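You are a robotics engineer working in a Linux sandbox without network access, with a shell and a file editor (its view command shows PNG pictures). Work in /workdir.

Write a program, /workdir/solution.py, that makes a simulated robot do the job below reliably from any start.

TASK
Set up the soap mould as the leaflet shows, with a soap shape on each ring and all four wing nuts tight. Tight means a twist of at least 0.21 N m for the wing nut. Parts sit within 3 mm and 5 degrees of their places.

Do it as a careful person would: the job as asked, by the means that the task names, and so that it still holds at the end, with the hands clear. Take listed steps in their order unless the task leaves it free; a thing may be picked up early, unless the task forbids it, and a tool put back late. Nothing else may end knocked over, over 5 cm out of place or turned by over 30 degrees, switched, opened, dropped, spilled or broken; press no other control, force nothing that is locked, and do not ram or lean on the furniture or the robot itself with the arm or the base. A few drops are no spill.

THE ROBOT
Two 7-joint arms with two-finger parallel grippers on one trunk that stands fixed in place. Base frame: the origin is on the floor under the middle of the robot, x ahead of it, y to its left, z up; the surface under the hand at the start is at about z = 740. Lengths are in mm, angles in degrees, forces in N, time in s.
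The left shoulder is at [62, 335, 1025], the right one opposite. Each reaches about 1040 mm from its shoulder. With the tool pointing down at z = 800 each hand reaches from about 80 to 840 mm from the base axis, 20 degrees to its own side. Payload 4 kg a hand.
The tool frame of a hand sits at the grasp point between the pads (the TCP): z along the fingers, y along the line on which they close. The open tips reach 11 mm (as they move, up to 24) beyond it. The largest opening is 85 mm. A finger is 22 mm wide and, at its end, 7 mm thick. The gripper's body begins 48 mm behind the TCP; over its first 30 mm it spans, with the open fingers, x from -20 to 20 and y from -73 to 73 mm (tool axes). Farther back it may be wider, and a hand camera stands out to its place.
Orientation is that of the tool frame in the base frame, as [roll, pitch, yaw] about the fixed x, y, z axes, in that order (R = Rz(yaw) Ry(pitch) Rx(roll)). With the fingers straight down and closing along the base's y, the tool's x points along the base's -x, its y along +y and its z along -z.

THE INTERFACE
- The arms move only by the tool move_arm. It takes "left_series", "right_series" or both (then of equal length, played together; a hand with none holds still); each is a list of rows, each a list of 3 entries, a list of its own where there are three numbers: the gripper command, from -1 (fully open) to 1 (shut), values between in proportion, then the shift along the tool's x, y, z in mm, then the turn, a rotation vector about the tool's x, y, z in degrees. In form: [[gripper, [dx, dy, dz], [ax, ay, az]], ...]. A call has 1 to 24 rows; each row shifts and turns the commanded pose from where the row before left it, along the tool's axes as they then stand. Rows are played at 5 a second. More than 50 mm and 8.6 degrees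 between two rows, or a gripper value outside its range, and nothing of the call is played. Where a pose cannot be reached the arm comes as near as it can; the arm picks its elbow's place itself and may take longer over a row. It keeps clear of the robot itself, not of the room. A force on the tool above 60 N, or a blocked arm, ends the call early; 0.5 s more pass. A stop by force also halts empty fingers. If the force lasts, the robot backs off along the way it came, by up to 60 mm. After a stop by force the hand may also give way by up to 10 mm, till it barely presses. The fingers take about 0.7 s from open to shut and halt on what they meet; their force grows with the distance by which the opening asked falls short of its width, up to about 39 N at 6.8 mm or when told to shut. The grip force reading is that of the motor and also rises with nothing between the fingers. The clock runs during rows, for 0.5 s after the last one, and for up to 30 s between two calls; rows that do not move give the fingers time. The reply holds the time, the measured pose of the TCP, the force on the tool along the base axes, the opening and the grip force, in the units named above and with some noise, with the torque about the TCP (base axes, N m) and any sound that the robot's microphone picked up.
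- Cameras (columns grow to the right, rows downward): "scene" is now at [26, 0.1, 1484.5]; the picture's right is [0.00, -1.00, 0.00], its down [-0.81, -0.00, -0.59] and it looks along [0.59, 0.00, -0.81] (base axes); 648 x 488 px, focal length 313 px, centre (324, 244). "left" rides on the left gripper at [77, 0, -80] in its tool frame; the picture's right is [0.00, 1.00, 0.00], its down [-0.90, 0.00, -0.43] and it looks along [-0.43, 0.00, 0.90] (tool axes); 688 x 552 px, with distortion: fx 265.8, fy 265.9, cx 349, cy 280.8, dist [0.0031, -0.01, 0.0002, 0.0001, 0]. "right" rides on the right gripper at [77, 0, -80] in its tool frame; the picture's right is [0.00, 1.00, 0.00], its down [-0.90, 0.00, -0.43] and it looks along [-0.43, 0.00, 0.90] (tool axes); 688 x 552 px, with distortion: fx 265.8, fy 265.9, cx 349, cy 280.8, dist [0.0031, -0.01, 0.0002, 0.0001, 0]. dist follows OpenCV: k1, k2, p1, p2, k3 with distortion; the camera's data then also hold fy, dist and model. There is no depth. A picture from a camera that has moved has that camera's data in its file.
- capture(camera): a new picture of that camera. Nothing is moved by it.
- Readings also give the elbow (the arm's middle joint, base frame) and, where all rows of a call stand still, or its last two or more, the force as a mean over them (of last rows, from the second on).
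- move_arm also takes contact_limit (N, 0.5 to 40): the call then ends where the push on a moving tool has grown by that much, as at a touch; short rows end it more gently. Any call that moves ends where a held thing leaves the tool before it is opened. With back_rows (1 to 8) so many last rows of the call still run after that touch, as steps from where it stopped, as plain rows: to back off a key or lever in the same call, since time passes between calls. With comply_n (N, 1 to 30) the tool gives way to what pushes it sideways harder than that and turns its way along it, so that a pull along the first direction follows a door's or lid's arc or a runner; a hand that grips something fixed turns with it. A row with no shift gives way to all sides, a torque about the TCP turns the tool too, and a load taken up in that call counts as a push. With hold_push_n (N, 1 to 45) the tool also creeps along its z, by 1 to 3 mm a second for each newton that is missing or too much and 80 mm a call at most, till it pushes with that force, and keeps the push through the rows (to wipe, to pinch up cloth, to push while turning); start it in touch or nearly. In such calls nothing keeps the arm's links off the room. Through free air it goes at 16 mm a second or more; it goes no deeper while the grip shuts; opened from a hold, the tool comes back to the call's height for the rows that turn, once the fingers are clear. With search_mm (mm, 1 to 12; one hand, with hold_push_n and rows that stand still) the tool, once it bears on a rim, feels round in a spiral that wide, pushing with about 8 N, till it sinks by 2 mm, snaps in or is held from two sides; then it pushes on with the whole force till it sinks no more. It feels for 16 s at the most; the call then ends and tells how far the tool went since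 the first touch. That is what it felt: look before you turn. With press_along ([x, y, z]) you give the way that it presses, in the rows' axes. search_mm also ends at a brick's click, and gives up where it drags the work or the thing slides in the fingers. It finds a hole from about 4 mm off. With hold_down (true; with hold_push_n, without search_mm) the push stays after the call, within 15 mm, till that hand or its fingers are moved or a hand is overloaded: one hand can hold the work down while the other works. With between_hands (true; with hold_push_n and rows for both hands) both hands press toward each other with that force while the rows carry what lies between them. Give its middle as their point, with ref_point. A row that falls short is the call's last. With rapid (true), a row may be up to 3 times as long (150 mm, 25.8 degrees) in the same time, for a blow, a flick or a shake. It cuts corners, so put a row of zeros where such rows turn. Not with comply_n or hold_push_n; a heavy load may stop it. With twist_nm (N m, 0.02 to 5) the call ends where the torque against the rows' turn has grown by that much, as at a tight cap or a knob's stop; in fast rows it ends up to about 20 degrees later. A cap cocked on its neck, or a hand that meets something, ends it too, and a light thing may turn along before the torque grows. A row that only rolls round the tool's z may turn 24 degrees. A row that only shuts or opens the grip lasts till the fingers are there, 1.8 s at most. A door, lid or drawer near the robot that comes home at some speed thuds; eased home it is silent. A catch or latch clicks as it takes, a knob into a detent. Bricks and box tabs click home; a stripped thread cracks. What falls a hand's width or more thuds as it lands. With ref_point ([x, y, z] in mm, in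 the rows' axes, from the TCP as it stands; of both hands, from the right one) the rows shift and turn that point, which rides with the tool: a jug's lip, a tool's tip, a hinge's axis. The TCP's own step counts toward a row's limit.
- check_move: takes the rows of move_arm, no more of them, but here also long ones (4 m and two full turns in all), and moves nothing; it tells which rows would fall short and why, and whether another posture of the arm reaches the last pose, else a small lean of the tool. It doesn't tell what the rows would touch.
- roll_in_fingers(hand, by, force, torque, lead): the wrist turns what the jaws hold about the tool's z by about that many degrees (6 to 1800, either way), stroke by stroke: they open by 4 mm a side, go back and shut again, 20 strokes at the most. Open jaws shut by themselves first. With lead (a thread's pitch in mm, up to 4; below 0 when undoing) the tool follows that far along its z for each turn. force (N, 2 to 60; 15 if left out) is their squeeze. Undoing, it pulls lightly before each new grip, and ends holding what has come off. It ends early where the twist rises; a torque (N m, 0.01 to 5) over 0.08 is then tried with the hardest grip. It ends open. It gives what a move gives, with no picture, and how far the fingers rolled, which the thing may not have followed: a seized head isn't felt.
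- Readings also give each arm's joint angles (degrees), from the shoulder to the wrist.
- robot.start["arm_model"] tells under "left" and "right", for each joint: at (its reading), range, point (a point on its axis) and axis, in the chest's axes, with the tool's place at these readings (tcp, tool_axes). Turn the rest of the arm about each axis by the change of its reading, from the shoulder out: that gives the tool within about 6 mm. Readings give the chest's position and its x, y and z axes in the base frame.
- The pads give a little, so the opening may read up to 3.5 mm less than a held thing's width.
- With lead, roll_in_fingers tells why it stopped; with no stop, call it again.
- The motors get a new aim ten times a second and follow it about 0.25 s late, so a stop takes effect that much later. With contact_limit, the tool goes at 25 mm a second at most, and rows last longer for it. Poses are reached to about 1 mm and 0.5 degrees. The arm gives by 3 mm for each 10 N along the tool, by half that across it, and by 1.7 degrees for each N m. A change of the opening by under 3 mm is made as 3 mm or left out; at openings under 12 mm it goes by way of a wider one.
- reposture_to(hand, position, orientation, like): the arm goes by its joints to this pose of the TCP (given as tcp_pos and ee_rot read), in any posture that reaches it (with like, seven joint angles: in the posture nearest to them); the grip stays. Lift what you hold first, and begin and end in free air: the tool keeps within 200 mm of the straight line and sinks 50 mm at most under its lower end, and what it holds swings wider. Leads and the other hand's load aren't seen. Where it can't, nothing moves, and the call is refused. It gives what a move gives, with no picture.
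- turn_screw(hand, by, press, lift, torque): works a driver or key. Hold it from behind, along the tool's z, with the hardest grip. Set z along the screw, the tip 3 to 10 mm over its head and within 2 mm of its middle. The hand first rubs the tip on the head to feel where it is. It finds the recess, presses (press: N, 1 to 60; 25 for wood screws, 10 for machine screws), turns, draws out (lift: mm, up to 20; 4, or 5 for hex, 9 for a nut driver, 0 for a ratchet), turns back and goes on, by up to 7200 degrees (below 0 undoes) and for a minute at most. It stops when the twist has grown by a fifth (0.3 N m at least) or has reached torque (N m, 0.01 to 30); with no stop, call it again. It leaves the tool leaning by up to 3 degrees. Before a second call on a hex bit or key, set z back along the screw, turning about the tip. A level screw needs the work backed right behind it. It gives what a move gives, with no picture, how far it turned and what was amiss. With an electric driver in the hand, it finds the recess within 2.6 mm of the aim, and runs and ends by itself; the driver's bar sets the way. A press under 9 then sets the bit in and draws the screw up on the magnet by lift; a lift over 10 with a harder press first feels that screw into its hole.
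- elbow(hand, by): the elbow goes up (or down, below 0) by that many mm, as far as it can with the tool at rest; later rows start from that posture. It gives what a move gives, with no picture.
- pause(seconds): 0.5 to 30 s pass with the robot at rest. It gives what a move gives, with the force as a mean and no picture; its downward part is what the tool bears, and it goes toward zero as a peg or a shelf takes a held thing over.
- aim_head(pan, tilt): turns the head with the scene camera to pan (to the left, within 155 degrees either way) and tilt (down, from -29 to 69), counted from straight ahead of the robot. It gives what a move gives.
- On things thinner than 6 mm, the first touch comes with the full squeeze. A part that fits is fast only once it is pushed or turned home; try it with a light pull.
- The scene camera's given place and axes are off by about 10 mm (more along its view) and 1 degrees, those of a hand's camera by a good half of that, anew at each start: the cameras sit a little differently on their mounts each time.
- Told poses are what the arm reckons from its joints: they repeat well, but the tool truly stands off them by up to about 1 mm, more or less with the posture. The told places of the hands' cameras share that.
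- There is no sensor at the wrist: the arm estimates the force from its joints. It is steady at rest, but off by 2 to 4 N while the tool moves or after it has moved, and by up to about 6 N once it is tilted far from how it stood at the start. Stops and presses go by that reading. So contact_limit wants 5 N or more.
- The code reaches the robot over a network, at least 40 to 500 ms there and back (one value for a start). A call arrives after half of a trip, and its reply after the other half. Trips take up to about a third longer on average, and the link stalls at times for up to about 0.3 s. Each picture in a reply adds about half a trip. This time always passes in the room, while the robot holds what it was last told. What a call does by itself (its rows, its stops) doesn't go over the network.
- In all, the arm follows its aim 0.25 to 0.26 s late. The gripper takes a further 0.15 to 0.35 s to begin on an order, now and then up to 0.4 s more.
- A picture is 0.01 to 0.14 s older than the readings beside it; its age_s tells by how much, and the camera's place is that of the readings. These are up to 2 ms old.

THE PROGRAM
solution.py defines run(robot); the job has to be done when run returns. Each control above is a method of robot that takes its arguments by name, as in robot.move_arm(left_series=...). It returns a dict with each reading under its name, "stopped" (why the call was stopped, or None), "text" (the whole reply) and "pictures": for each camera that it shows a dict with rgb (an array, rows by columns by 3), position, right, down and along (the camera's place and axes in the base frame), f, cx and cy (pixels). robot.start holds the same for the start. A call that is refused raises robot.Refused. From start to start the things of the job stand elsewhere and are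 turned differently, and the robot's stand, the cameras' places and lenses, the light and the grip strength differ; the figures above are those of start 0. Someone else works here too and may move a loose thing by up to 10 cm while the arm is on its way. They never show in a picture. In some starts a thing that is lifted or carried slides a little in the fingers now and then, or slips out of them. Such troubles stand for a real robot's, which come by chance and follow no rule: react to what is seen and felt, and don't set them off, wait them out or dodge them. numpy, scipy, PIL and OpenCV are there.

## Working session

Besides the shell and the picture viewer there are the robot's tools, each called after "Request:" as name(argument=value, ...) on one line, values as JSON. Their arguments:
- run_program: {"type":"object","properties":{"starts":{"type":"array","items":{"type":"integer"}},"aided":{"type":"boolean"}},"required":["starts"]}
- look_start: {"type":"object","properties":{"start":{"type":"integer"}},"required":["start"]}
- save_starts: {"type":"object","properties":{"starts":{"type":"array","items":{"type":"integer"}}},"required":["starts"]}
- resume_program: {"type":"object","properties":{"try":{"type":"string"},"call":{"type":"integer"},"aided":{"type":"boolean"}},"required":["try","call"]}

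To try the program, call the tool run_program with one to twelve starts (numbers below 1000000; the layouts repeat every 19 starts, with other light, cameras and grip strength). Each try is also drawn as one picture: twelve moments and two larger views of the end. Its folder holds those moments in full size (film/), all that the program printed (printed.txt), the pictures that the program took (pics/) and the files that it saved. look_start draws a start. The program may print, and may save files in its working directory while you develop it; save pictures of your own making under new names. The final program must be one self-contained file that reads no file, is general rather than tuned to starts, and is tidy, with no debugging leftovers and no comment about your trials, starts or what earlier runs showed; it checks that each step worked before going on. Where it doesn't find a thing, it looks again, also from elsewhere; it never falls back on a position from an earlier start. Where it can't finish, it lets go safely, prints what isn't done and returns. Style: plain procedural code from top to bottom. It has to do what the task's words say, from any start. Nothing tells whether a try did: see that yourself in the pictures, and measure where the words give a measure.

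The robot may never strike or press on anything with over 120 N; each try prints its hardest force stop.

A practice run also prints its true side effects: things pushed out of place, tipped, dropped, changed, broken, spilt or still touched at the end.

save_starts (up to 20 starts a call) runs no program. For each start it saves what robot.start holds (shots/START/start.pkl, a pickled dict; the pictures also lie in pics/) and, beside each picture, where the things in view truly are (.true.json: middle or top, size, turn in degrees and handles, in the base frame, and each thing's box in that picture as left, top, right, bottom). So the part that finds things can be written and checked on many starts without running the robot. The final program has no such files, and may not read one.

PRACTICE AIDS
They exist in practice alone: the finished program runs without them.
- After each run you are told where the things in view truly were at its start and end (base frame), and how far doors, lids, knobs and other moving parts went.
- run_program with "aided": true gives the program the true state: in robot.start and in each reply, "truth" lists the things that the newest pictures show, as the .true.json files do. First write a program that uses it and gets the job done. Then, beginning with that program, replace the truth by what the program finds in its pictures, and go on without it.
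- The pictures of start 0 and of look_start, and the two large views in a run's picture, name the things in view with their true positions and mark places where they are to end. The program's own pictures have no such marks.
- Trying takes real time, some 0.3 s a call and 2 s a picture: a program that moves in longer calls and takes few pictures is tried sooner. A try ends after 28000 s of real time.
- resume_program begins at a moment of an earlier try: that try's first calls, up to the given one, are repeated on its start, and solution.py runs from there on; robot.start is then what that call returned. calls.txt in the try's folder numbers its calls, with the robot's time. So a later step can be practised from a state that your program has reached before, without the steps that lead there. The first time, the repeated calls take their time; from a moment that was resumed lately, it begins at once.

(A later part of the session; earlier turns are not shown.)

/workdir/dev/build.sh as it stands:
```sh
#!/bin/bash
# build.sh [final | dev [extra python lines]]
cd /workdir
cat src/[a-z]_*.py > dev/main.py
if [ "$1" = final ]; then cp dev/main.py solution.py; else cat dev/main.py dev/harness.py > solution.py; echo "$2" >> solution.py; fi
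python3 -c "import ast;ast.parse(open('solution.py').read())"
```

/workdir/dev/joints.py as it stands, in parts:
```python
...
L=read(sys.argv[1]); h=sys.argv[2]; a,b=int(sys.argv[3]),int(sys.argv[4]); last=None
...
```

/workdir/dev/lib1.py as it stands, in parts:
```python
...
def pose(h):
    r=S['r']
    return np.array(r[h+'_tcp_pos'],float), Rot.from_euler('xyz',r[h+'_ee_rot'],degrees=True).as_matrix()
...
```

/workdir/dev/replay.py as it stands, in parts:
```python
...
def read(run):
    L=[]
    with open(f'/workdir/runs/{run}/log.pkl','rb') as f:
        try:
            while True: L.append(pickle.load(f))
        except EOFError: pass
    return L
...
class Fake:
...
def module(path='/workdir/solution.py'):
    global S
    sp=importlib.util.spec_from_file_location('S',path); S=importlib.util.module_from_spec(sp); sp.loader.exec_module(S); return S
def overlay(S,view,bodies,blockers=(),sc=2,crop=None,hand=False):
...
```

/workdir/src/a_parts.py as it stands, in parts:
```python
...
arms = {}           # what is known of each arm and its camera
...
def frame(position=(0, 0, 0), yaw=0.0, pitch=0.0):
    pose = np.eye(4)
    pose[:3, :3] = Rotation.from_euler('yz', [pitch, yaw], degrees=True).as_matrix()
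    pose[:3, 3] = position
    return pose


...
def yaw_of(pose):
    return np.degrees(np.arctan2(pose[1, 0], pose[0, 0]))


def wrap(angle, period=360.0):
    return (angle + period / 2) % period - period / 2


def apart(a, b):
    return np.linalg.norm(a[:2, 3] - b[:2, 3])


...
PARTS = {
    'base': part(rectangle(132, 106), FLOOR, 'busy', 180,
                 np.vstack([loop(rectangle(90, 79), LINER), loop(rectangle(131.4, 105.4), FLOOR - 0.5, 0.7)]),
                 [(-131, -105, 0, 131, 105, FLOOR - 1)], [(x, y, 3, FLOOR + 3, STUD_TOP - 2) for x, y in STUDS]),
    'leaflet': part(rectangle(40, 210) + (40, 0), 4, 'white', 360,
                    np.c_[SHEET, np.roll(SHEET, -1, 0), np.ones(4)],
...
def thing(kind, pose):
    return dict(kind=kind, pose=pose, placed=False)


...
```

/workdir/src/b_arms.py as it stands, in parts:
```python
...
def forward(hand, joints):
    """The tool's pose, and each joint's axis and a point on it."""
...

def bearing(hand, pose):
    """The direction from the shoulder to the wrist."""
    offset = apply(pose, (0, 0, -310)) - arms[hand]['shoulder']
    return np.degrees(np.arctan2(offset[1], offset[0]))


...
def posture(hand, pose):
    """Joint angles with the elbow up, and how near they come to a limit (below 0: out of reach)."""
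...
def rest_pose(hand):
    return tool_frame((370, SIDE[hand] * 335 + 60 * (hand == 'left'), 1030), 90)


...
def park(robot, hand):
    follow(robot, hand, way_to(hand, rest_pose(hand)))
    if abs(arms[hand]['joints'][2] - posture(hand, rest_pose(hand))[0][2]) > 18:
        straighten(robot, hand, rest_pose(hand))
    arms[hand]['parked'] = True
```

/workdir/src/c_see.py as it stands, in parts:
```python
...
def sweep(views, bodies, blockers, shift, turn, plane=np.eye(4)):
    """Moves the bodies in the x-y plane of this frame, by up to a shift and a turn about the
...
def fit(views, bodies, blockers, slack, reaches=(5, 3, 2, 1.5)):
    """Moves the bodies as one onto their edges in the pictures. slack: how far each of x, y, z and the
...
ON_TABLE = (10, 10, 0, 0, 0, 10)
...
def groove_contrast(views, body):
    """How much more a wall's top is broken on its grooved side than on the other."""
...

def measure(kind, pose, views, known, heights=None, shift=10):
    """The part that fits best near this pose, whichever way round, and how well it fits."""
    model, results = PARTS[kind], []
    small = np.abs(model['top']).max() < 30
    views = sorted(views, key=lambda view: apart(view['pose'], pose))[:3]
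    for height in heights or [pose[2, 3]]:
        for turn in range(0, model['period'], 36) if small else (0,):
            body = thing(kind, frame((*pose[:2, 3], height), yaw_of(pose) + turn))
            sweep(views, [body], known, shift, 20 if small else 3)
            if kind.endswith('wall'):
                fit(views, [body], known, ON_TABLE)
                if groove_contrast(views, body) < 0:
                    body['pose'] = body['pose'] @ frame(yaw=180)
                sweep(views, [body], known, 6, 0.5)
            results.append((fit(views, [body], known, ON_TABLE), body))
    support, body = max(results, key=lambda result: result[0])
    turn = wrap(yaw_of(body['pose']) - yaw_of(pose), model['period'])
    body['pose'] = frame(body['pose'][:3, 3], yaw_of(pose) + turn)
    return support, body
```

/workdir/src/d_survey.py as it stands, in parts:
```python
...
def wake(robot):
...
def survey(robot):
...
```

```bash
cd /workdir && cat src/e_grip.py src/f_handle.py src/z_run.py dev/harness.py dev/replay.py; cat /tmp/x.py
```

```text
# ---------------------------------------------------------------- choosing a grip

# The sides that the camera may be on, how far the fingers sit toward it, and how high their tips may be.
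GRIPS = {'long wall': ((0, 180), 10, (12, 22)), 'end wall': ((0, 180), 0, (14, 22)),
         'long divider': ((0, 180), 0, (14, 22)), 'cross divider': ((0, 180), 22, (14, 22)),
         'clamp bar': ((0, 180), 0, (3,)), 'heart': ((0, 180), 0, (9,)), 'star': (range(0, 360, 36), 0, (9,)),
         'flower': (range(30, 390, 60), 0, (9,)), 'wing nut': ((90, 270), 0, (5,))}
HOVER = 90.0


def grip_on(kind, turn, offset, tips, lean):
    """The tool's pose in the part's frame, and the part's width between the pads."""
    across = PARTS[kind]['top'] @ frame(yaw=turn)[:2, 1]
    slant = np.radians(lean)
    reach = finger_tip(np.ptp(across))
    position = (offset - (reach - 12) * np.sin(slant), (across.max() + across.min()) / 2,
                tips + reach * np.cos(slant) + 11 * abs(np.sin(slant)))
    return frame(yaw=turn) @ tool_frame(position, 0, lean), np.ptp(across)


def clearance(tool, opening, bodies):
    """How far the hand, with its camera and wrist, keeps from these bodies."""
    boxes = list(hand_boxes(opening)) + [(45, -25, -115, 105, 25, -62), (-48, -48, -330, 48, 48, -75)]
    points = apply(tool, np.vstack([
        np.stack(np.meshgrid(*[np.linspace(box[k], box[k + 3], 5) for k in range(3)]), -1).reshape(-1, 3)
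        for box in boxes]))
    gap = np.inf
    for body in bodies:
        if apart(body['pose'], tool) < 400:
            local, bulk = apply(inverse(body['pose']), points)[:, None], PARTS[body['kind']]['bulk']
            gap = min(gap, np.maximum(bulk[:, :3] - local, local - bulk[:, 3:]).max(2).min())
    return gap


def ease(hand, tool, opening, bodies):
    """How well this hand can work at this pose; below 0 it cannot."""
    joints, margin = posture(hand, tool)
    margin = min(margin, posture(hand, raised(tool, HOVER + 30))[1]) - 4
    if margin < 0:
        return margin
    gap = clearance(tool, opening, bodies)
    if gap < 0.5:
        return gap - 0.5
    outermost = np.array([apply(tool, CAMERA)[1], apply(tool, (0, 0, -310))[1], forward(hand, joints)[2][3][1]])
    toward_wall = np.maximum(0, min(tool[1, 3], -335) - outermost) @ (0.15, 0.15, 0.4)
    return max(1, min(margin, 20) + 3 * min(gap, 7) + 10 - toward_wall)


def choose_grip(body, goal, leans=(0, 12, -12, 24, -20, 34)):
    """The hand and grip that suit both where the part is and its goal, and the goal the better way round."""
    kind, best = body['kind'], None
    goals = [goal @ frame(yaw=turn) for turn in range(0, 360, PARTS[kind]['period'])]
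    turns, offset, heights = GRIPS[kind]
    if kind in RACKED and body['pose'][2, 3] < TABLE + RACK / 2:
        heights = heights[1:]
    for lean, tips in product(leans, heights):
        for hand in HANDS:
            for turn in turns:
                hold, width = grip_on(kind, turn, offset, tips, lean)
                taking = ease(hand, body['pose'] @ hold, width + 12, others(body))
                for end in goals if taking > 0 else ():
                    setting = ease(hand, end @ hold, width + 6, others(body))
                    score = taking + setting + min(taking, setting) - 1.2 * abs(lean) - tips + heights[0]
                    score += 4 * (not arms[hand]['parked'])
                    if setting > 0 and (not best or score > best['score']):
                        best = dict(score=score, hand=hand, hold=hold, width=width, tips=tips, goal=end)
        if best and best['score'] > 125:
            break
    return best


# ---------------------------------------------------------------- taking and setting parts

def lower(robot, hand, depth, step, limit=8):
    """Goes straight down in rows of this length, till the hand meets something."""
    start = arms[hand]['tool']
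    return move(robot, hand, raised(start, -depth), step, contact_limit=limit)['stopped']


def line_up(robot, hand, body, goal):
    """Brings the held part's underside to this pose. The joints stick against small turns, so
    a tilt is left as it is, and a turn is made by way of a larger one."""
    size = np.abs(PARTS[body['kind']]['top']).max()
    for count in range(6):
        tool = arms[hand]['tool']
        now = tool @ body['held']
        shift, turn = goal[:3, 3] - now[:3, 3], wrap(yaw_of(goal) - yaw_of(now))
        askew = abs(np.radians(turn)) * size > 0.28
        if not askew and np.hypot(*shift[:2]) < 0.4 and abs(shift[2]) < 1.5:
            break
        shift[:2] *= 0.7
        turns = (np.sign(turn) * -1.0, 0.7 * turn) if askew else (0,)
        follow(robot, hand, [twisted(now, np.r_[shift, 0, 0, np.radians(by)]) @ inverse(body['held']) for by in turns])
    print('      line up', count, shift.round(2), round(turn, 2))


def measure_in_hand(view, body):
    """Updates how the part sits in the fingers, and tells how well it is seen there."""
    results = []
    for slid in (False, True):
        seen = thing(body['kind'], view['tool'] @ body['held'])
        if slid:
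            sweep([view], [seen], others(body), 10, 8, view['tool'][:, [2, 0, 1, 3]])
        results.append((fit([view], [seen], others(body), (2, 2, 2, 2, 2, 2), (8, 5, 3, 2, 1.5)), seen))
        if results[0][0] > 0.8:
            break
    support, seen = max(results, key=lambda result: result[0])
    body.update(pose=seen['pose'], held=inverse(view['tool']) @ seen['pose'])
    return support


def take(robot, body, grip):
    """Grips and lifts the part. False if it is found to lie otherwise than the grip was chosen for."""
    hand, hold, kind = grip['hand'], grip['hold'], body['kind']
    arms[hand]['grip'] = -1.0
    travel(robot, hand, raised(body['pose'] @ hold, HOVER))
    support, seen = measure(kind, body['pose'], [look(robot, hand)], others(body))
    report('hover', support, seen)
    if support < 0.45:
        raise Trouble('the %s is not where it was' % kind)
    change = twist_between(body['pose'], seen['pose'])
    body['pose'] = seen['pose']
    if np.linalg.norm(change * (1, 1, 1, 60, 60, 60)) > 8:
        return False
    arms[hand]['grip'] = grip_for(grip['width'] + 12)
    above = PARTS[kind]['height'] - grip['tips'] + 14
    move(robot, hand, raised(body['pose'] @ hold, above), 15)
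    support = fit([look(robot, hand)], [body], others(body), (1, 1, 0, 0, 0, 1))
    report('near', support, body)
    if support < 0.4:
        raise Trouble('the %s is not where it was' % kind)
    move(robot, hand, raised(body['pose'] @ hold, above - 6))
    if move(robot, hand, body['pose'] @ hold, 4, contact_limit=8)['stopped']:
        raise Trouble('the fingers met something beside the %s' % kind)
    set_grip(robot, hand, 0)
    print('      width', arms[hand]['width'], round(grip['width'], 1))
    if abs(arms[hand]['width'] - grip['width']) > 3.5:
        raise Trouble('the %s is not in the fingers' % kind)
    body['held'] = inverse(hold)
    if move(robot, hand, raised(arms[hand]['tool'], 20), 7)['stopped']:
        raise Trouble('the %s does not come up' % kind)
    return True


def put(robot, body, grip, place, entry):
    """entry: how far over its place the part's underside first meets the mould."""
    hand, kind, base = grip['hand'], body['kind'], all_of('base')[0]
    hover = max(entry + 8, STUD_TOP + 6 - place[2, 3])
    travel(robot, hand, raised(base['pose'] @ place @ inverse(body['held']), hover))
    for height in (entry + 6, entry + 3):
        view = look(robot, hand)
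        held = measure_in_hand(view, body)
        seen = fit([view], mould(), [body], (5, 5, 0.3, 0.02, 0.02, 3))
        print('      held %.2f mould %.2f in hand' % (held, seen), twist_between(grip['hold'], inverse(body['held']))[:3].round(2), np.degrees(twist_between(grip['hold'], inverse(body['held']))[3:]).round(2))
        goal = base['pose'] @ place @ inverse(body['held'])
        if height == entry + 6:
            move(robot, hand, raised(goal, height))
    line_up(robot, hand, body, raised(base['pose'] @ place, height))
    stopped = lower(robot, hand, 9, 1.5)
    if stopped:
        print('      entry stop', (arms[hand]['tool'][:3, 3] - goal[:3, 3]).round(1), arms[hand]['force'])
        down = inverse(arms[hand]['tool'])[:3, 2] * -1
        reply = play(robot, hand, [[1.0, STILL, STILL]] * 3, hold_push_n=8, search_mm=2.5, press_along=down.tolist())
        print([l for l in reply['text'].split('\n') if 'first touch' in l])
    else:
        lower(robot, hand, arms[hand]['tool'][2, 3] - goal[2, 3] - 4, 4)
        lower(robot, hand, arms[hand]['tool'][2, 3] - goal[2, 3] + 3, 1.2, 6)
    print('      end', (arms[hand]['tool'][:3, 3] - goal[:3, 3]).round(1), arms[hand]['force'])
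    if arms[hand]['tool'][2, 3] - goal[2, 3] > 3:
        look(robot, hand)
        raise Trouble('the %s does not go home' % kind)
    set_grip(robot, hand, grip['width'] + 7)
    move(robot, hand, raised(arms[hand]['tool'], HOVER), 15)
    set_grip(robot, hand, 85)
    view = look(robot, hand)
    body['pose'] = base['pose'] @ place
    seen = fit([view], mould(), [body], (5, 5, 0.3, 0.02, 0.02, 3))
    body['pose'] = base['pose'] @ place
    support = fit([view], [body], mould(), (2, 2, 1, 1, 1, 2))
    miss = twist_between(place, inverse(base['pose']) @ body['pose'])
    print('   placed %.2f mould %.2f' % (support, seen), kind, miss[:3].round(2), np.degrees(miss[3:]).round(2))
    body['placed'] = True


def set_part(robot, kind, place, entry):
    for _ in range(4):
        base = all_of('base')[0]['pose']
        options = [(choose_grip(body, base @ place), body) for body in loose(kind)]
        grip, body = max((o for o in options if o[0]), key=lambda option: option[0]['score'])
        print(kind, grip['hand'], round(grip['score']))
        if take(robot, body, grip):
            return put(robot, body, grip, inverse(base) @ grip['goal'], entry)
    raise Trouble('no')


def run(robot):
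    wake(robot)
    survey(robot)
    plan = read_leaflet(robot)
    print([(k, p[:2, 3], yaw_of(p)) for k, p in plan])
    for y, yaw in ((-90, 0), (90, 180)):
        set_part(robot, 'long wall', frame((0, y, FLOOR), yaw), STUD_TOP - FLOOR)
    for x, yaw in ((97, 90), (-97, -90)):
        set_part(robot, 'end wall', frame((x, 0, FLOOR), yaw), 40)
    set_part(robot, 'long divider', frame((0, 0, LINER)), 40)
    for x in (31, -31):
        set_part(robot, 'cross divider', frame((x, 0, LINER), 90), 40)
    for kind, place in plan:
        set_part(robot, kind, place, 45)
    for x in (112, -112):
        set_part(robot, 'clamp bar', frame((x, 0, RIM), 90), STUD_TOP - RIM)


# ======== dev harness
import pickle as _pickle, time as _time, os as _os, traceback as _tb
class _Rec:
    def __init__(self, robot, replay=None, n=0):
        self.r=robot; self.Refused=robot.Refused; self.log=[]; self.old=[]
        self.start=robot.start
        if replay:
            L=[]
            with open(replay,'rb') as f:
                try:
                    while True: L.append(_pickle.load(f))
                except EOFError: pass
            self.start=L[0]; self.old=L[1:n+1]
        self.f=open('log.pkl','wb'); _pickle.dump(self.start,self.f); self.n=0
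    def __getattr__(self,name):
        def call(**kw):
            self.n+=1
            if self.old:
                m,k,rep=self.old.pop(0)
                assert m==name,(self.n,m,name)
                if not self.old: print('==== live after call',self.n)
            else:
                try: rep=getattr(self.r,name)(**kw)
                except self.Refused as e: rep=('refused',str(e))
            _pickle.dump((name,kw,rep),self.f); self.f.flush()
            if isinstance(rep,dict) and rep.get('truth'):
                for t in rep['truth']: pass
                TRUTH[:]=list(rep['truth'])+[t for t in TRUTH if not any(t['name']==u['name'] and np.linalg.norm(np.subtract(t['centre'],u['centre']))<15 for u in rep['truth'])]
            if isinstance(rep,tuple): print('  #',self.n,name,'REFUSED',rep[1]); raise self.Refused(rep[1])
            if (rep.get('stopped') and kw.get('contact_limit')!=6) or VERBOSE:
                h=kw.get('hand') or ('left' if 'left_series' in kw else 'right')
                if name!='capture' and not self.old: print('  #',self.n,name,h,{k:v for k,v in kw.items() if 'series' not in k and k not in('hand','like','press_along')},'t',rep['t'],rep[h+'_tcp_pos'],rep[h+'_ee_rot'],'w',rep[h+'_grip_width'],'F',rep[h+'_wrist_force'],'M',rep[h+'_wrist_torque'],(rep['stopped'] or '')[:110],[l[:150] for l in rep['text'].split('\n') if not l.startswith(('t:','left_','right_','chest','head','stopped','left joints','right joints'))])
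            return rep
        return call
VERBOSE=False; REPLAY=None; NCALL=0
_run=run
def run(robot):
    _run(_Rec(robot,REPLAY,NCALL))
TRUTH=[]
def report(what,support,body):
    k={'base':'mould base','heart':'soap heart','star':'soap star','flower':'soap flower'}.get(body['kind'],body['kind'])
    h={'base':41.5,'wing nut':9}.get(body['kind'],PARTS[body['kind']]['height']/2)
    p=apply(body['pose'],(0,0,h)); y=yaw_of(body['pose']); txt=''
    c=[t for t in TRUTH if t['name']==k]
    if c:
        t=min(c,key=lambda t:np.linalg.norm(np.array(t['centre'])-p))
        txt='err %s %.1f'%((p-t['centre']).round(1),wrap(y-t['yaw'],PARTS[body['kind']]['period']))
    print('      %s %s %.2f'%(what,body['kind'],support),p.round(2),round(y,2),txt)
import sys,pickle,os; sys.path.insert(0,'/workdir/dev')
import numpy as np, cv2
np.set_printoptions(suppress=True,linewidth=200,precision=2)
def read(run):
    L=[]
    with open(f'/workdir/runs/{run}/log.pkl','rb') as f:
        try:
            while True: L.append(pickle.load(f))
        except EOFError: pass
    return L
class End(BaseException): pass
class Fake:
    class Refused(Exception): pass
    def __init__(s,run,stop=10**9): s.L=read(run); s.start=s.L[0]; s.n=0; s.stop=stop
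    def __getattr__(s,name):
        def call(**kw):
            s.n+=1
            if s.n>=len(s.L) or s.n>s.stop: raise End()
            m,k,rep=s.L[s.n]
            assert m==name,(s.n,m,name)
            if isinstance(rep,tuple): raise s.Refused(rep[1])
            if rep.get('truth'): S.TRUTH[:]=list(rep['truth'])+[t for t in S.TRUTH if not any(t['name']==u['name'] and np.linalg.norm(np.subtract(t['centre'],u['centre']))<15 for u in rep['truth'])]
            return rep
        return call
import importlib.util
def module(path='/workdir/solution.py'):
    global S
    sp=importlib.util.spec_from_file_location('S',path); S=importlib.util.module_from_spec(sp); sp.loader.exec_module(S); return S
def overlay(S,view,bodies,blockers=(),sc=2,crop=None,hand=False):
    im=cv2.resize(view['rgb'][...,::-1].astype(np.uint8),None,fx=sc,fy=sc,interpolation=cv2.INTER_CUBIC)
    for b in bodies:
        if S.PARTS[b['kind']]['edges'] is None: continue
        t=S.trace(view,[b],[o for o in list(bodies)+list(blockers) if o is not b],2)
        if t:
            off,st=S.nearest_edges(t,2)
            for p,o,s_ in zip(t['pixels'],off,st):
                cv2.circle(im,tuple((((p+0.5)*sc-0.5)*16).astype(int).tolist()),12,(0,255,0) if abs(o)<0.8 and s_>0.3 else (0,0,255),-1,cv2.LINE_AA,4)
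    if hand:
        m=cv2.resize(view['clear'],None,fx=sc,fy=sc,interpolation=cv2.INTER_NEAREST)
        cv2.drawContours(im,cv2.findContours(m,cv2.RETR_LIST,cv2.CHAIN_APPROX_SIMPLE)[0],-1,(255,255,0),1)
    if crop: im=im[crop[1]*sc:crop[3]*sc,crop[0]*sc:crop[2]*sc]
    return im
import sys,time; sys.path.insert(0,'/workdir/dev')
from replay import *
S=module()
r=Fake(sys.argv[1]); t=time.time(); S.wake(r); S.survey(r); print(time.time()-t)
```

```bash
cd /workdir && ls runs && cat dev/joints.py && cat > /tmp/y.py <<'E'
import sys,time; sys.path.insert(0,'/workdir/dev')
from replay import *
S=module()
for run in ('010_start10','010_start13'):
    r=Fake(run); S.wake(r)
    for h in S.HANDS:
        p=S.rest_pose(h); print(run,h,'plan',S.posture(h,p)[0])
        for i,(m,k,rep) in enumerate(r.L[1:]):
            if isinstance(rep,dict) and h+'_tcp_pos' in rep and np.linalg.norm(np.array(rep[h+'_tcp_pos'])-p[:3,3])<5 and (k.get('hand')==h or h+'_series' in k):
                print('   ',i+1,m,rep[h+'_joint angles'],rep[h+'_elbow'])
E
python3 /tmp/y.py
```

```text
002_start1
003_start0
004_start0
005_start11
005_start5
006_start0
007_start0
007_start10
007_start13
007_start5
008_start0
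008_start9
010_start10
010_start13
import sys; sys.path.insert(0,'/workdir/dev')
from replay import *
L=read(sys.argv[1]); h=sys.argv[2]; a,b=int(sys.argv[3]),int(sys.argv[4]); last=None
for i,(n,k,r) in enumerate(L[1:],1):
    if isinstance(r,tuple) or n=='capture' or not a<=i<=b: continue
    j=np.array(r[h+'_joint angles'])
    if last is None or np.abs(j-last).max()>3 or r['stopped']:
        print(i,n[:4],len(k.get(h+'_series',[])),r['t'],np.round(r[h+'_tcp_pos']),np.round(r[h+'_ee_rot']),'J',j.round(),'E',np.round(r[h+'_elbow']),(r['stopped'] or '')[30:70],[l[:110] for l in r['text'].split('\n') if not l.startswith(('t:','left_','right_','chest','head','stopped','left joints','right joints','hardest','stops'))])
        last=j
010_start10 left plan [ 10.73   2.32  23.9  107.48  -1.01  70.41 -76.48]
    2 reposture_to [13.7, 2.2, 26.9, 107.7, -0.9, 70.3, -76.3] [79.9, 331.0, 1444.8]
    27 move_arm [-11.5, 3.2, 0.3, 106.3, 0.2, 70.8, -78.1] [82.0, 340.0, 1445.0]
010_start10 right plan [ -2.74   1.91  -1.58 107.77   0.06  70.33  91.13]
    1 reposture_to [-1.1, 2.1, 0.0, 107.5, 0.1, 70.6, 91.1] [74.9, -335.7, 1444.8]
010_start13 left plan [ 10.77   2.36  23.96 107.42  -1.02  70.43 -76.45]
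    2 reposture_to [8.4, 2.5, 21.7, 107.4, -1.1, 70.4, -76.2] [81.1, 332.9, 1445.0]
    27 move_arm [-11.1, 2.8, 0.6, 106.6, 0.2, 70.5, -78.6] [79.0, 339.0, 1444.9]
    106 move_arm [-12.4, 2.8, -0.5, 106.8, 0.1, 70.3, -78.2] [79.2, 340.2, 1445.0]
010_start13 right plan [ -2.77   1.93  -1.63 107.71   0.06  70.35  91.09]
    1 reposture_to [-6.7, 1.9, -5.5, 107.8, 0.1, 70.1, 90.9] [73.1, -336.9, 1445.0]
    52 move_arm [-6.9, 2.3, -5.3, 107.5, -0.1, 70.3, 92.0] [75.1, -336.9, 1445.1]
```

```bash
cd /workdir && python3 - <<'E'
p='src/b_arms.py'; s=open(p).read()
s=s.replace("""    if abs(arms[hand]['joints'][2] - posture(hand, rest_pose(hand))[0][2]) > 18:
""","""    if np.linalg.norm(elbow(hand, arms[hand]['joints']) - elbow(hand, posture(hand, rest_pose(hand))[0])) > 50:
""")
s=s.replace("""def bearing(hand, pose):""","""def elbow(hand, joints):
    return forward(hand, joints)[2][3]


def bearing(hand, pose):""")
open(p,'w').write(s)
p='src/e_grip.py'; s=open(p).read()
s=s.replace("forward(hand, joints)[2][3][1]","elbow(hand, joints)[1]")
open(p,'w').write(s)
E
dev/build.sh dev && python3 /tmp/x.py 010_start10 && python3 /tmp/x.py 010_start13
```

```text
left camera calibrated to 0.14 mm
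right camera calibrated to 0.14 mm
      found 0.84 long wall 0.92 [333.15 303.73 760.  ] -90.75 err [-0.8  0.7  0. ] 0.2
      found 0.79 long wall 0.97 [389.06 275.76 760.  ] 88.27 err [-0.9 -0.2 -0. ] 0.3
      found 0.87 clamp bar 0.93 [522.96 254.4  746.  ] 94.0 err [-1.   0.4 -0. ] -0.0
      found 0.85 clamp bar 0.79 [453.95 293.8  746.  ] 97.31 err [-1.  -0.2 -0. ] 0.3
      found 0.42 end wall 0.82 [ 468.28 -280.62  768.  ] -85.58 err [ 0.3 -0.6 -0. ] 0.4
      found 0.39 end wall 0.89 [ 430.53 -283.59  768.  ] -85.5 err [-0.5 -0.6 -0. ] 0.5
      found 0.57 long divider 0.83 [ 396.61 -286.19  768.  ] 94.18 err [-0.4 -0.2  0. ] 0.2
      found 0.31 cross divider 0.72 [ 333.72 -303.11  768.  ] 94.36 err [  0.7 -12.1  -0. ] 0.4
      found 0.29 cross divider 0.86 [ 364.68 -288.55  768.  ] 94.33 err [-0.3 -0.6 -0. ] 0.3
      found 0.72 heart 0.91 [ 542.1  -366.31  752.  ] -86.62 err [-0.9 -0.3 -0. ] 0.4
      found 0.71 heart 0.82 [ 612.37 -423.37  752.  ] 120.16 err [-0.6  0.6  0. ] -0.8
      found 0.84 flower 0.86 [ 531.02 -260.9   752.  ] 26.37 err [ 0.   0.1 -0. ] 0.4
      found 0.69 flower 0.76 [ 738.25 -409.43  752.  ] 36.11 err [-0.8  0.6  0. ] -0.9
      found 0.72 star 0.90 [ 357.42 -460.86  752.  ] 18.51 err [ 0.4  1.1 -0. ] 0.5
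      found 0.56 star 0.90 [ 462.07 -419.61  752.  ] 50.35 err [ 1.1 -0.6  0. ] 0.4
      found 0.78 wing nut 0.60 [609.27 263.92 749.  ] 13.5 
      found 0.73 wing nut 0.73 [329.67  56.68 749.  ] 49.76 
      found 0.71 wing nut 0.57 [765.62 170.56 749.  ] 45.2 
      found 0.66 wing nut 0.49 [802.96 366.77 749.  ] 84.02 
22.050872325897217
left camera calibrated to 0.20 mm
right camera calibrated to 0.26 mm
      found 0.83 long wall 0.98 [361.5  365.09 760.  ] 85.43 err [-0.5  0.1  0. ] 0.4
      found 0.71 long wall 0.96 [451.94 289.73 760.  ] 88.6 err [-0.1  0.7  0. ] -0.4
      found 0.89 clamp bar 0.93 [574.91 220.33 746.  ] 86.89 err [-0.1  1.3  0. ] -0.1
      found 0.85 clamp bar 0.91 [512.05 260.   746.  ] 95.84 err [ 0.1  1.  -0. ] -0.2
      found 0.75 end wall 0.86 [ 651.11 -320.97  760.  ] 89.0 err [ 0.1  1.  -0. ] -0.0
      found 0.70 end wall 0.89 [ 472.71 -352.74  768.  ] -94.65 err [ 0.7  0.3 -0. ] 0.3
      found 0.55 long divider 0.69 [ 437.57 -363.42  768.  ] 85.31 err [ -0.4 -12.4   0. ] 0.3
      found 0.35 cross divider 0.75 [ 406.22 -355.64  768.  ] 85.33 err [ 0.2 -7.6  0. ] 0.3
      found 0.35 cross divider 0.83 [ 374.9  -344.71  768.  ] 85.55 err [-0.1  0.3  0. ] 0.6
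      found 0.67 heart 0.89 [ 744.63 -348.76  752.  ] -170.17 err [-0.4  1.2  0. ] 0.8
      found 0.66 heart 0.87 [ 716.15 -253.42  752.  ] -87.97 err [-0.9  0.6  0. ] 1.0
      found 0.75 flower 0.86 [ 606.99 -266.95  752.  ] 28.88 err [-0.  1.  0.] -1.1
      found 0.74 flower 0.76 [ 581.76 -367.44  752.  ] 41.5 err [ 0.8  0.6 -0. ] 0.5
      found 0.64 star 0.90 [ 733.66 -408.09  752.  ] 38.53 err [ 0.7 -0.1 -0. ] -0.5
      found 0.63 star 0.84 [ 609.53 -474.95  752.  ] 28.77 err [1.5 1.  0. ] -0.2
      found 0.80 wing nut 0.73 [605.32 357.99 749.  ] 131.76 
      found 0.76 wing nut 0.62 [646.49 307.09 749.  ] 68.99 
      found 0.74 wing nut 0.59 [631.26 246.73 749.  ] 33.19 
      found 0.61 wing nut 0.64 [475.55 121.34 749.  ] 89.14 
24.052999019622803
```

```bash
cd /workdir && ls runs/010_start13 runs/010_start13/pics | head -60; cat > /tmp/v.py <<'E'
import sys,time; sys.path.insert(0,'/workdir/dev')
from replay import *
S=module()
r=Fake(sys.argv[1]); S.wake(r)
V=[]; lk=S.look
def look(robot,hand):
    v=lk(robot,hand); V.append(v); return v
S.look=look
S.survey(r)
ims=[overlay(S,v,[t for t in S.things if t['kind'] in S.RACKED],S.things,sc=2) for v in V if v['hand']=='right'][:3]
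cv2.imwrite('/tmp/o.png',ims[0])
E
python3 /tmp/v.py 010_start13 >/dev/null
```

```text
runs/010_start13:
calls.txt
film
film.png
log.pkl
pics
printed.txt
solution.py

runs/010_start13/pics:
000_left.json
000_left.png
000_right.json
000_right.png
000_scene.json
000_scene.png
005_scene.json
005_scene.png
008_left.json
008_left.png
012_left.json
012_left.png
015_left.json
015_left.png
019_left.json
019_left.png
022_left.json
022_left.png
026_left.json
026_left.png
030_left.json
030_left.png
036_right.json
036_right.png
040_right.json
040_right.png
043_right.json
043_right.png
047_right.json
047_right.png
050_right.json
050_right.png
054_right.json
054_right.png
058_right.json
058_right.png
062_right.json
062_right.png
067_left.json
067_left.png
071_left.json
071_left.png
079_left.json
079_left.png
082_left.json
082_left.png
094_left.json
094_left.png
098_left.json
098_left.png
```

View /tmp/o.png

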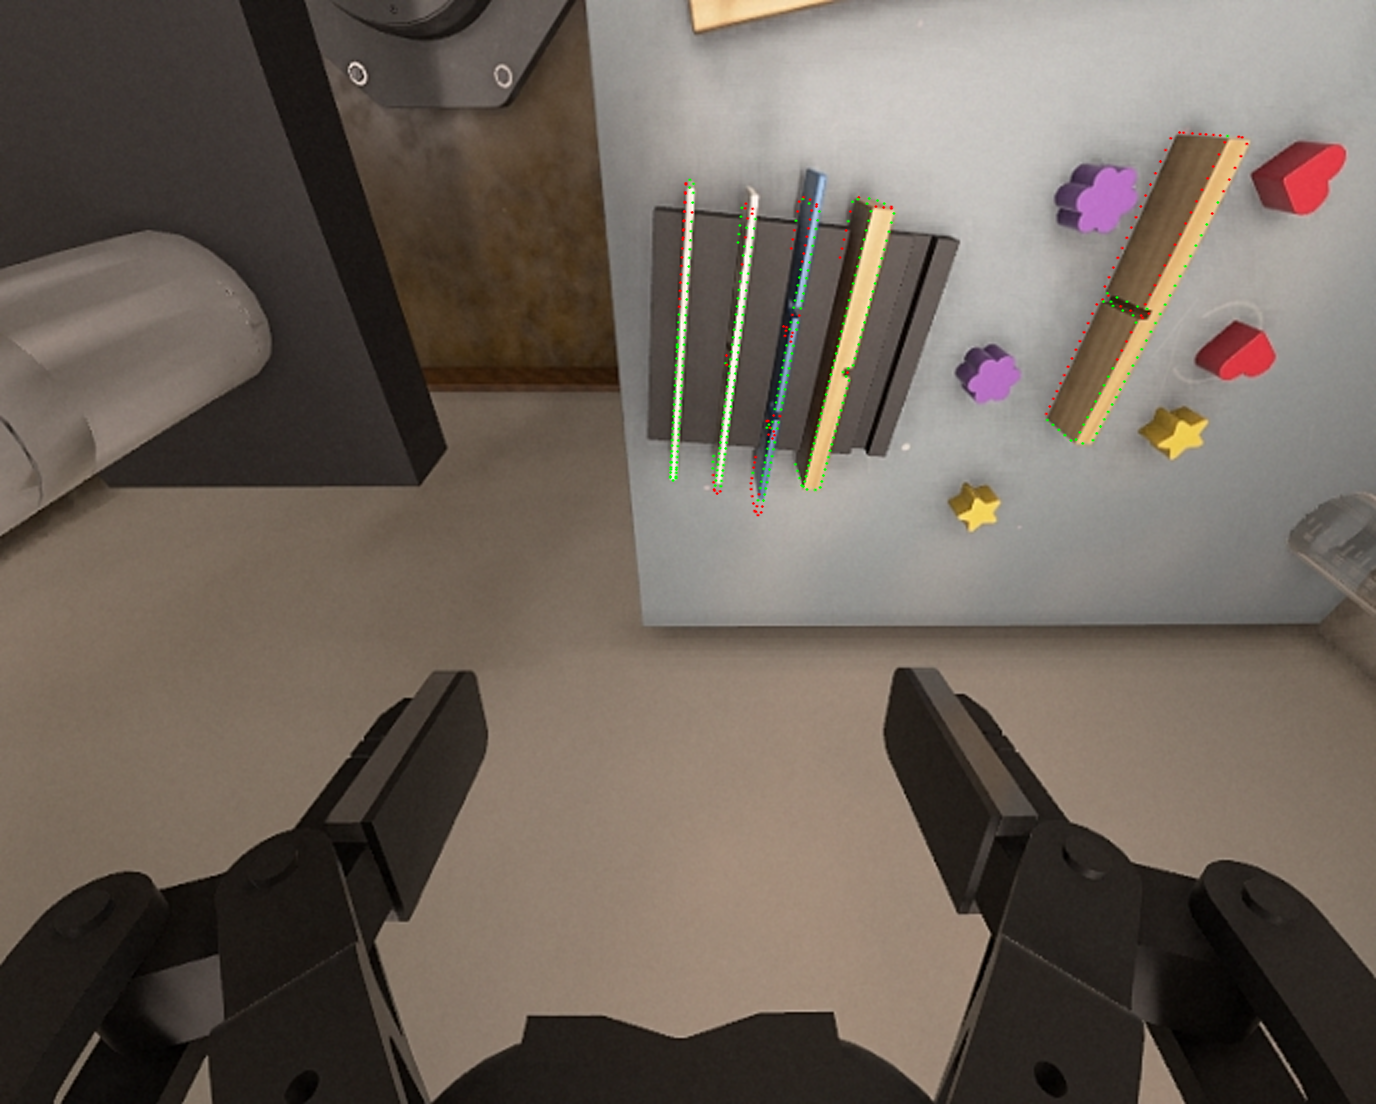

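```bash
cd /workdir && python3 - <<'E'
p='src/c_see.py'; s=open(p).read()
a=s.index("def measure(kind")
s=s[:a]+'''def best_fit(kind, poses, views, known, reaches):
    bodies = [thing(kind, pose) for pose in poses]
    return max(((fit(views, [body], known, ON_TABLE, reaches), body) for body in bodies), key=lambda result: result[0])


def measure(kind, pose, views, known, heights=None, shift=10):
    """The part that fits best near this pose, whichever way round, and how well it fits."""
    model, starts = PARTS[kind], []
    small = np.abs(model['top']).max() < 30
    views = sorted(views, key=lambda view: apart(view['pose'], pose))[:3]
    for height, turn in product(heights or [pose[2, 3]], range(0, model['period'], 36) if small else (0,)):
        body = thing(kind, frame((*pose[:2, 3], height), yaw_of(pose) + turn))
        sweep(views, [body], known, shift, 20 if small else 3)
        starts.append(body['pose'])
    support, body = best_fit(kind, starts, views, known, (5, 3, 2, 1.5))
    if not small and kind != 'base':
        slid = [body['pose'] @ frame((along, 0, 0)) for along in range(-21, 22, 3)]
        body = best_fit(kind, slid, views, known, (3, 1.5))[1]
        if kind.endswith('wall') and groove_contrast(views, body) < 0:
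            body['pose'] = body['pose'] @ frame(yaw=180)
        support = fit(views, [body], known, ON_TABLE, (3, 2, 1.5))
    turn = wrap(yaw_of(body['pose']) - yaw_of(pose), model['period'])
    body['pose'] = frame(body['pose'][:3, 3], yaw_of(pose) + turn)
    return support, body
'''
open(p,'w').write(s)
E
dev/build.sh dev && (python3 /tmp/x.py 010_start10 | grep -v -e heart -e flower -e star -e nut) && (python3 /tmp/x.py 010_start13 | grep -v -e heart -e flower -e star -e nut)
```

```text
left camera calibrated to 0.14 mm
right camera calibrated to 0.14 mm
      found 0.84 long wall 0.92 [333.15 303.73 760.  ] -90.75 err [-0.8  0.7 -0. ] 0.2
      found 0.79 long wall 0.97 [389.06 275.76 760.  ] 88.27 err [-0.9 -0.2 -0. ] 0.3
      found 0.87 clamp bar 0.93 [522.96 254.4  746.  ] 94.0 err [-1.   0.4 -0. ] -0.0
      found 0.85 clamp bar 0.79 [453.97 293.8  746.  ] 97.31 err [-1.  -0.2  0. ] 0.3
      found 0.42 end wall 0.82 [ 468.28 -280.62  768.  ] -85.58 err [ 0.3 -0.6 -0. ] 0.4
      found 0.39 end wall 0.89 [ 430.53 -283.58  768.  ] -85.49 err [-0.5 -0.6  0. ] 0.5
      found 0.57 long divider 0.83 [ 396.62 -286.2   768.  ] 94.17 err [-0.4 -0.2  0. ] 0.2
      found 0.31 cross divider 0.87 [ 332.78 -290.81  768.  ] 94.36 err [-0.2  0.2 -0. ] 0.4
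      found 0.29 cross divider 0.86 [ 364.68 -288.56  768.  ] 94.33 err [-0.3 -0.6 -0. ] 0.3
25.237493991851807
left camera calibrated to 0.20 mm
right camera calibrated to 0.26 mm
      found 0.83 long wall 0.98 [361.5  365.09 760.  ] 85.43 err [-0.5  0.1  0. ] 0.4
      found 0.71 long wall 0.96 [451.94 289.73 760.  ] 88.6 err [-0.1  0.7  0. ] -0.4
      found 0.89 clamp bar 0.93 [574.91 220.32 746.  ] 86.89 err [-0.1  1.3  0. ] -0.1
      found 0.85 clamp bar 0.91 [512.05 259.99 746.  ] 95.84 err [0.1 1.  0. ] -0.2
      found 0.75 end wall 0.87 [ 651.11 -321.02  760.  ] 89.0 err [ 0.1  1.  -0. ] 0.0
      found 0.70 end wall 0.89 [ 472.71 -352.75  768.  ] -94.65 err [ 0.7  0.3 -0. ] 0.3
      found 0.55 long divider 0.82 [ 438.65 -349.77  768.  ] 85.46 err [ 0.7  1.2 -0. ] 0.5
      found 0.35 cross divider 0.85 [ 406.84 -347.21  768.  ] 85.46 err [0.8 0.8 0. ] 0.5
      found 0.35 cross divider 0.83 [ 374.9  -344.72  768.  ] 85.55 err [-0.1  0.3  0. ] 0.6
23.322506189346313
```

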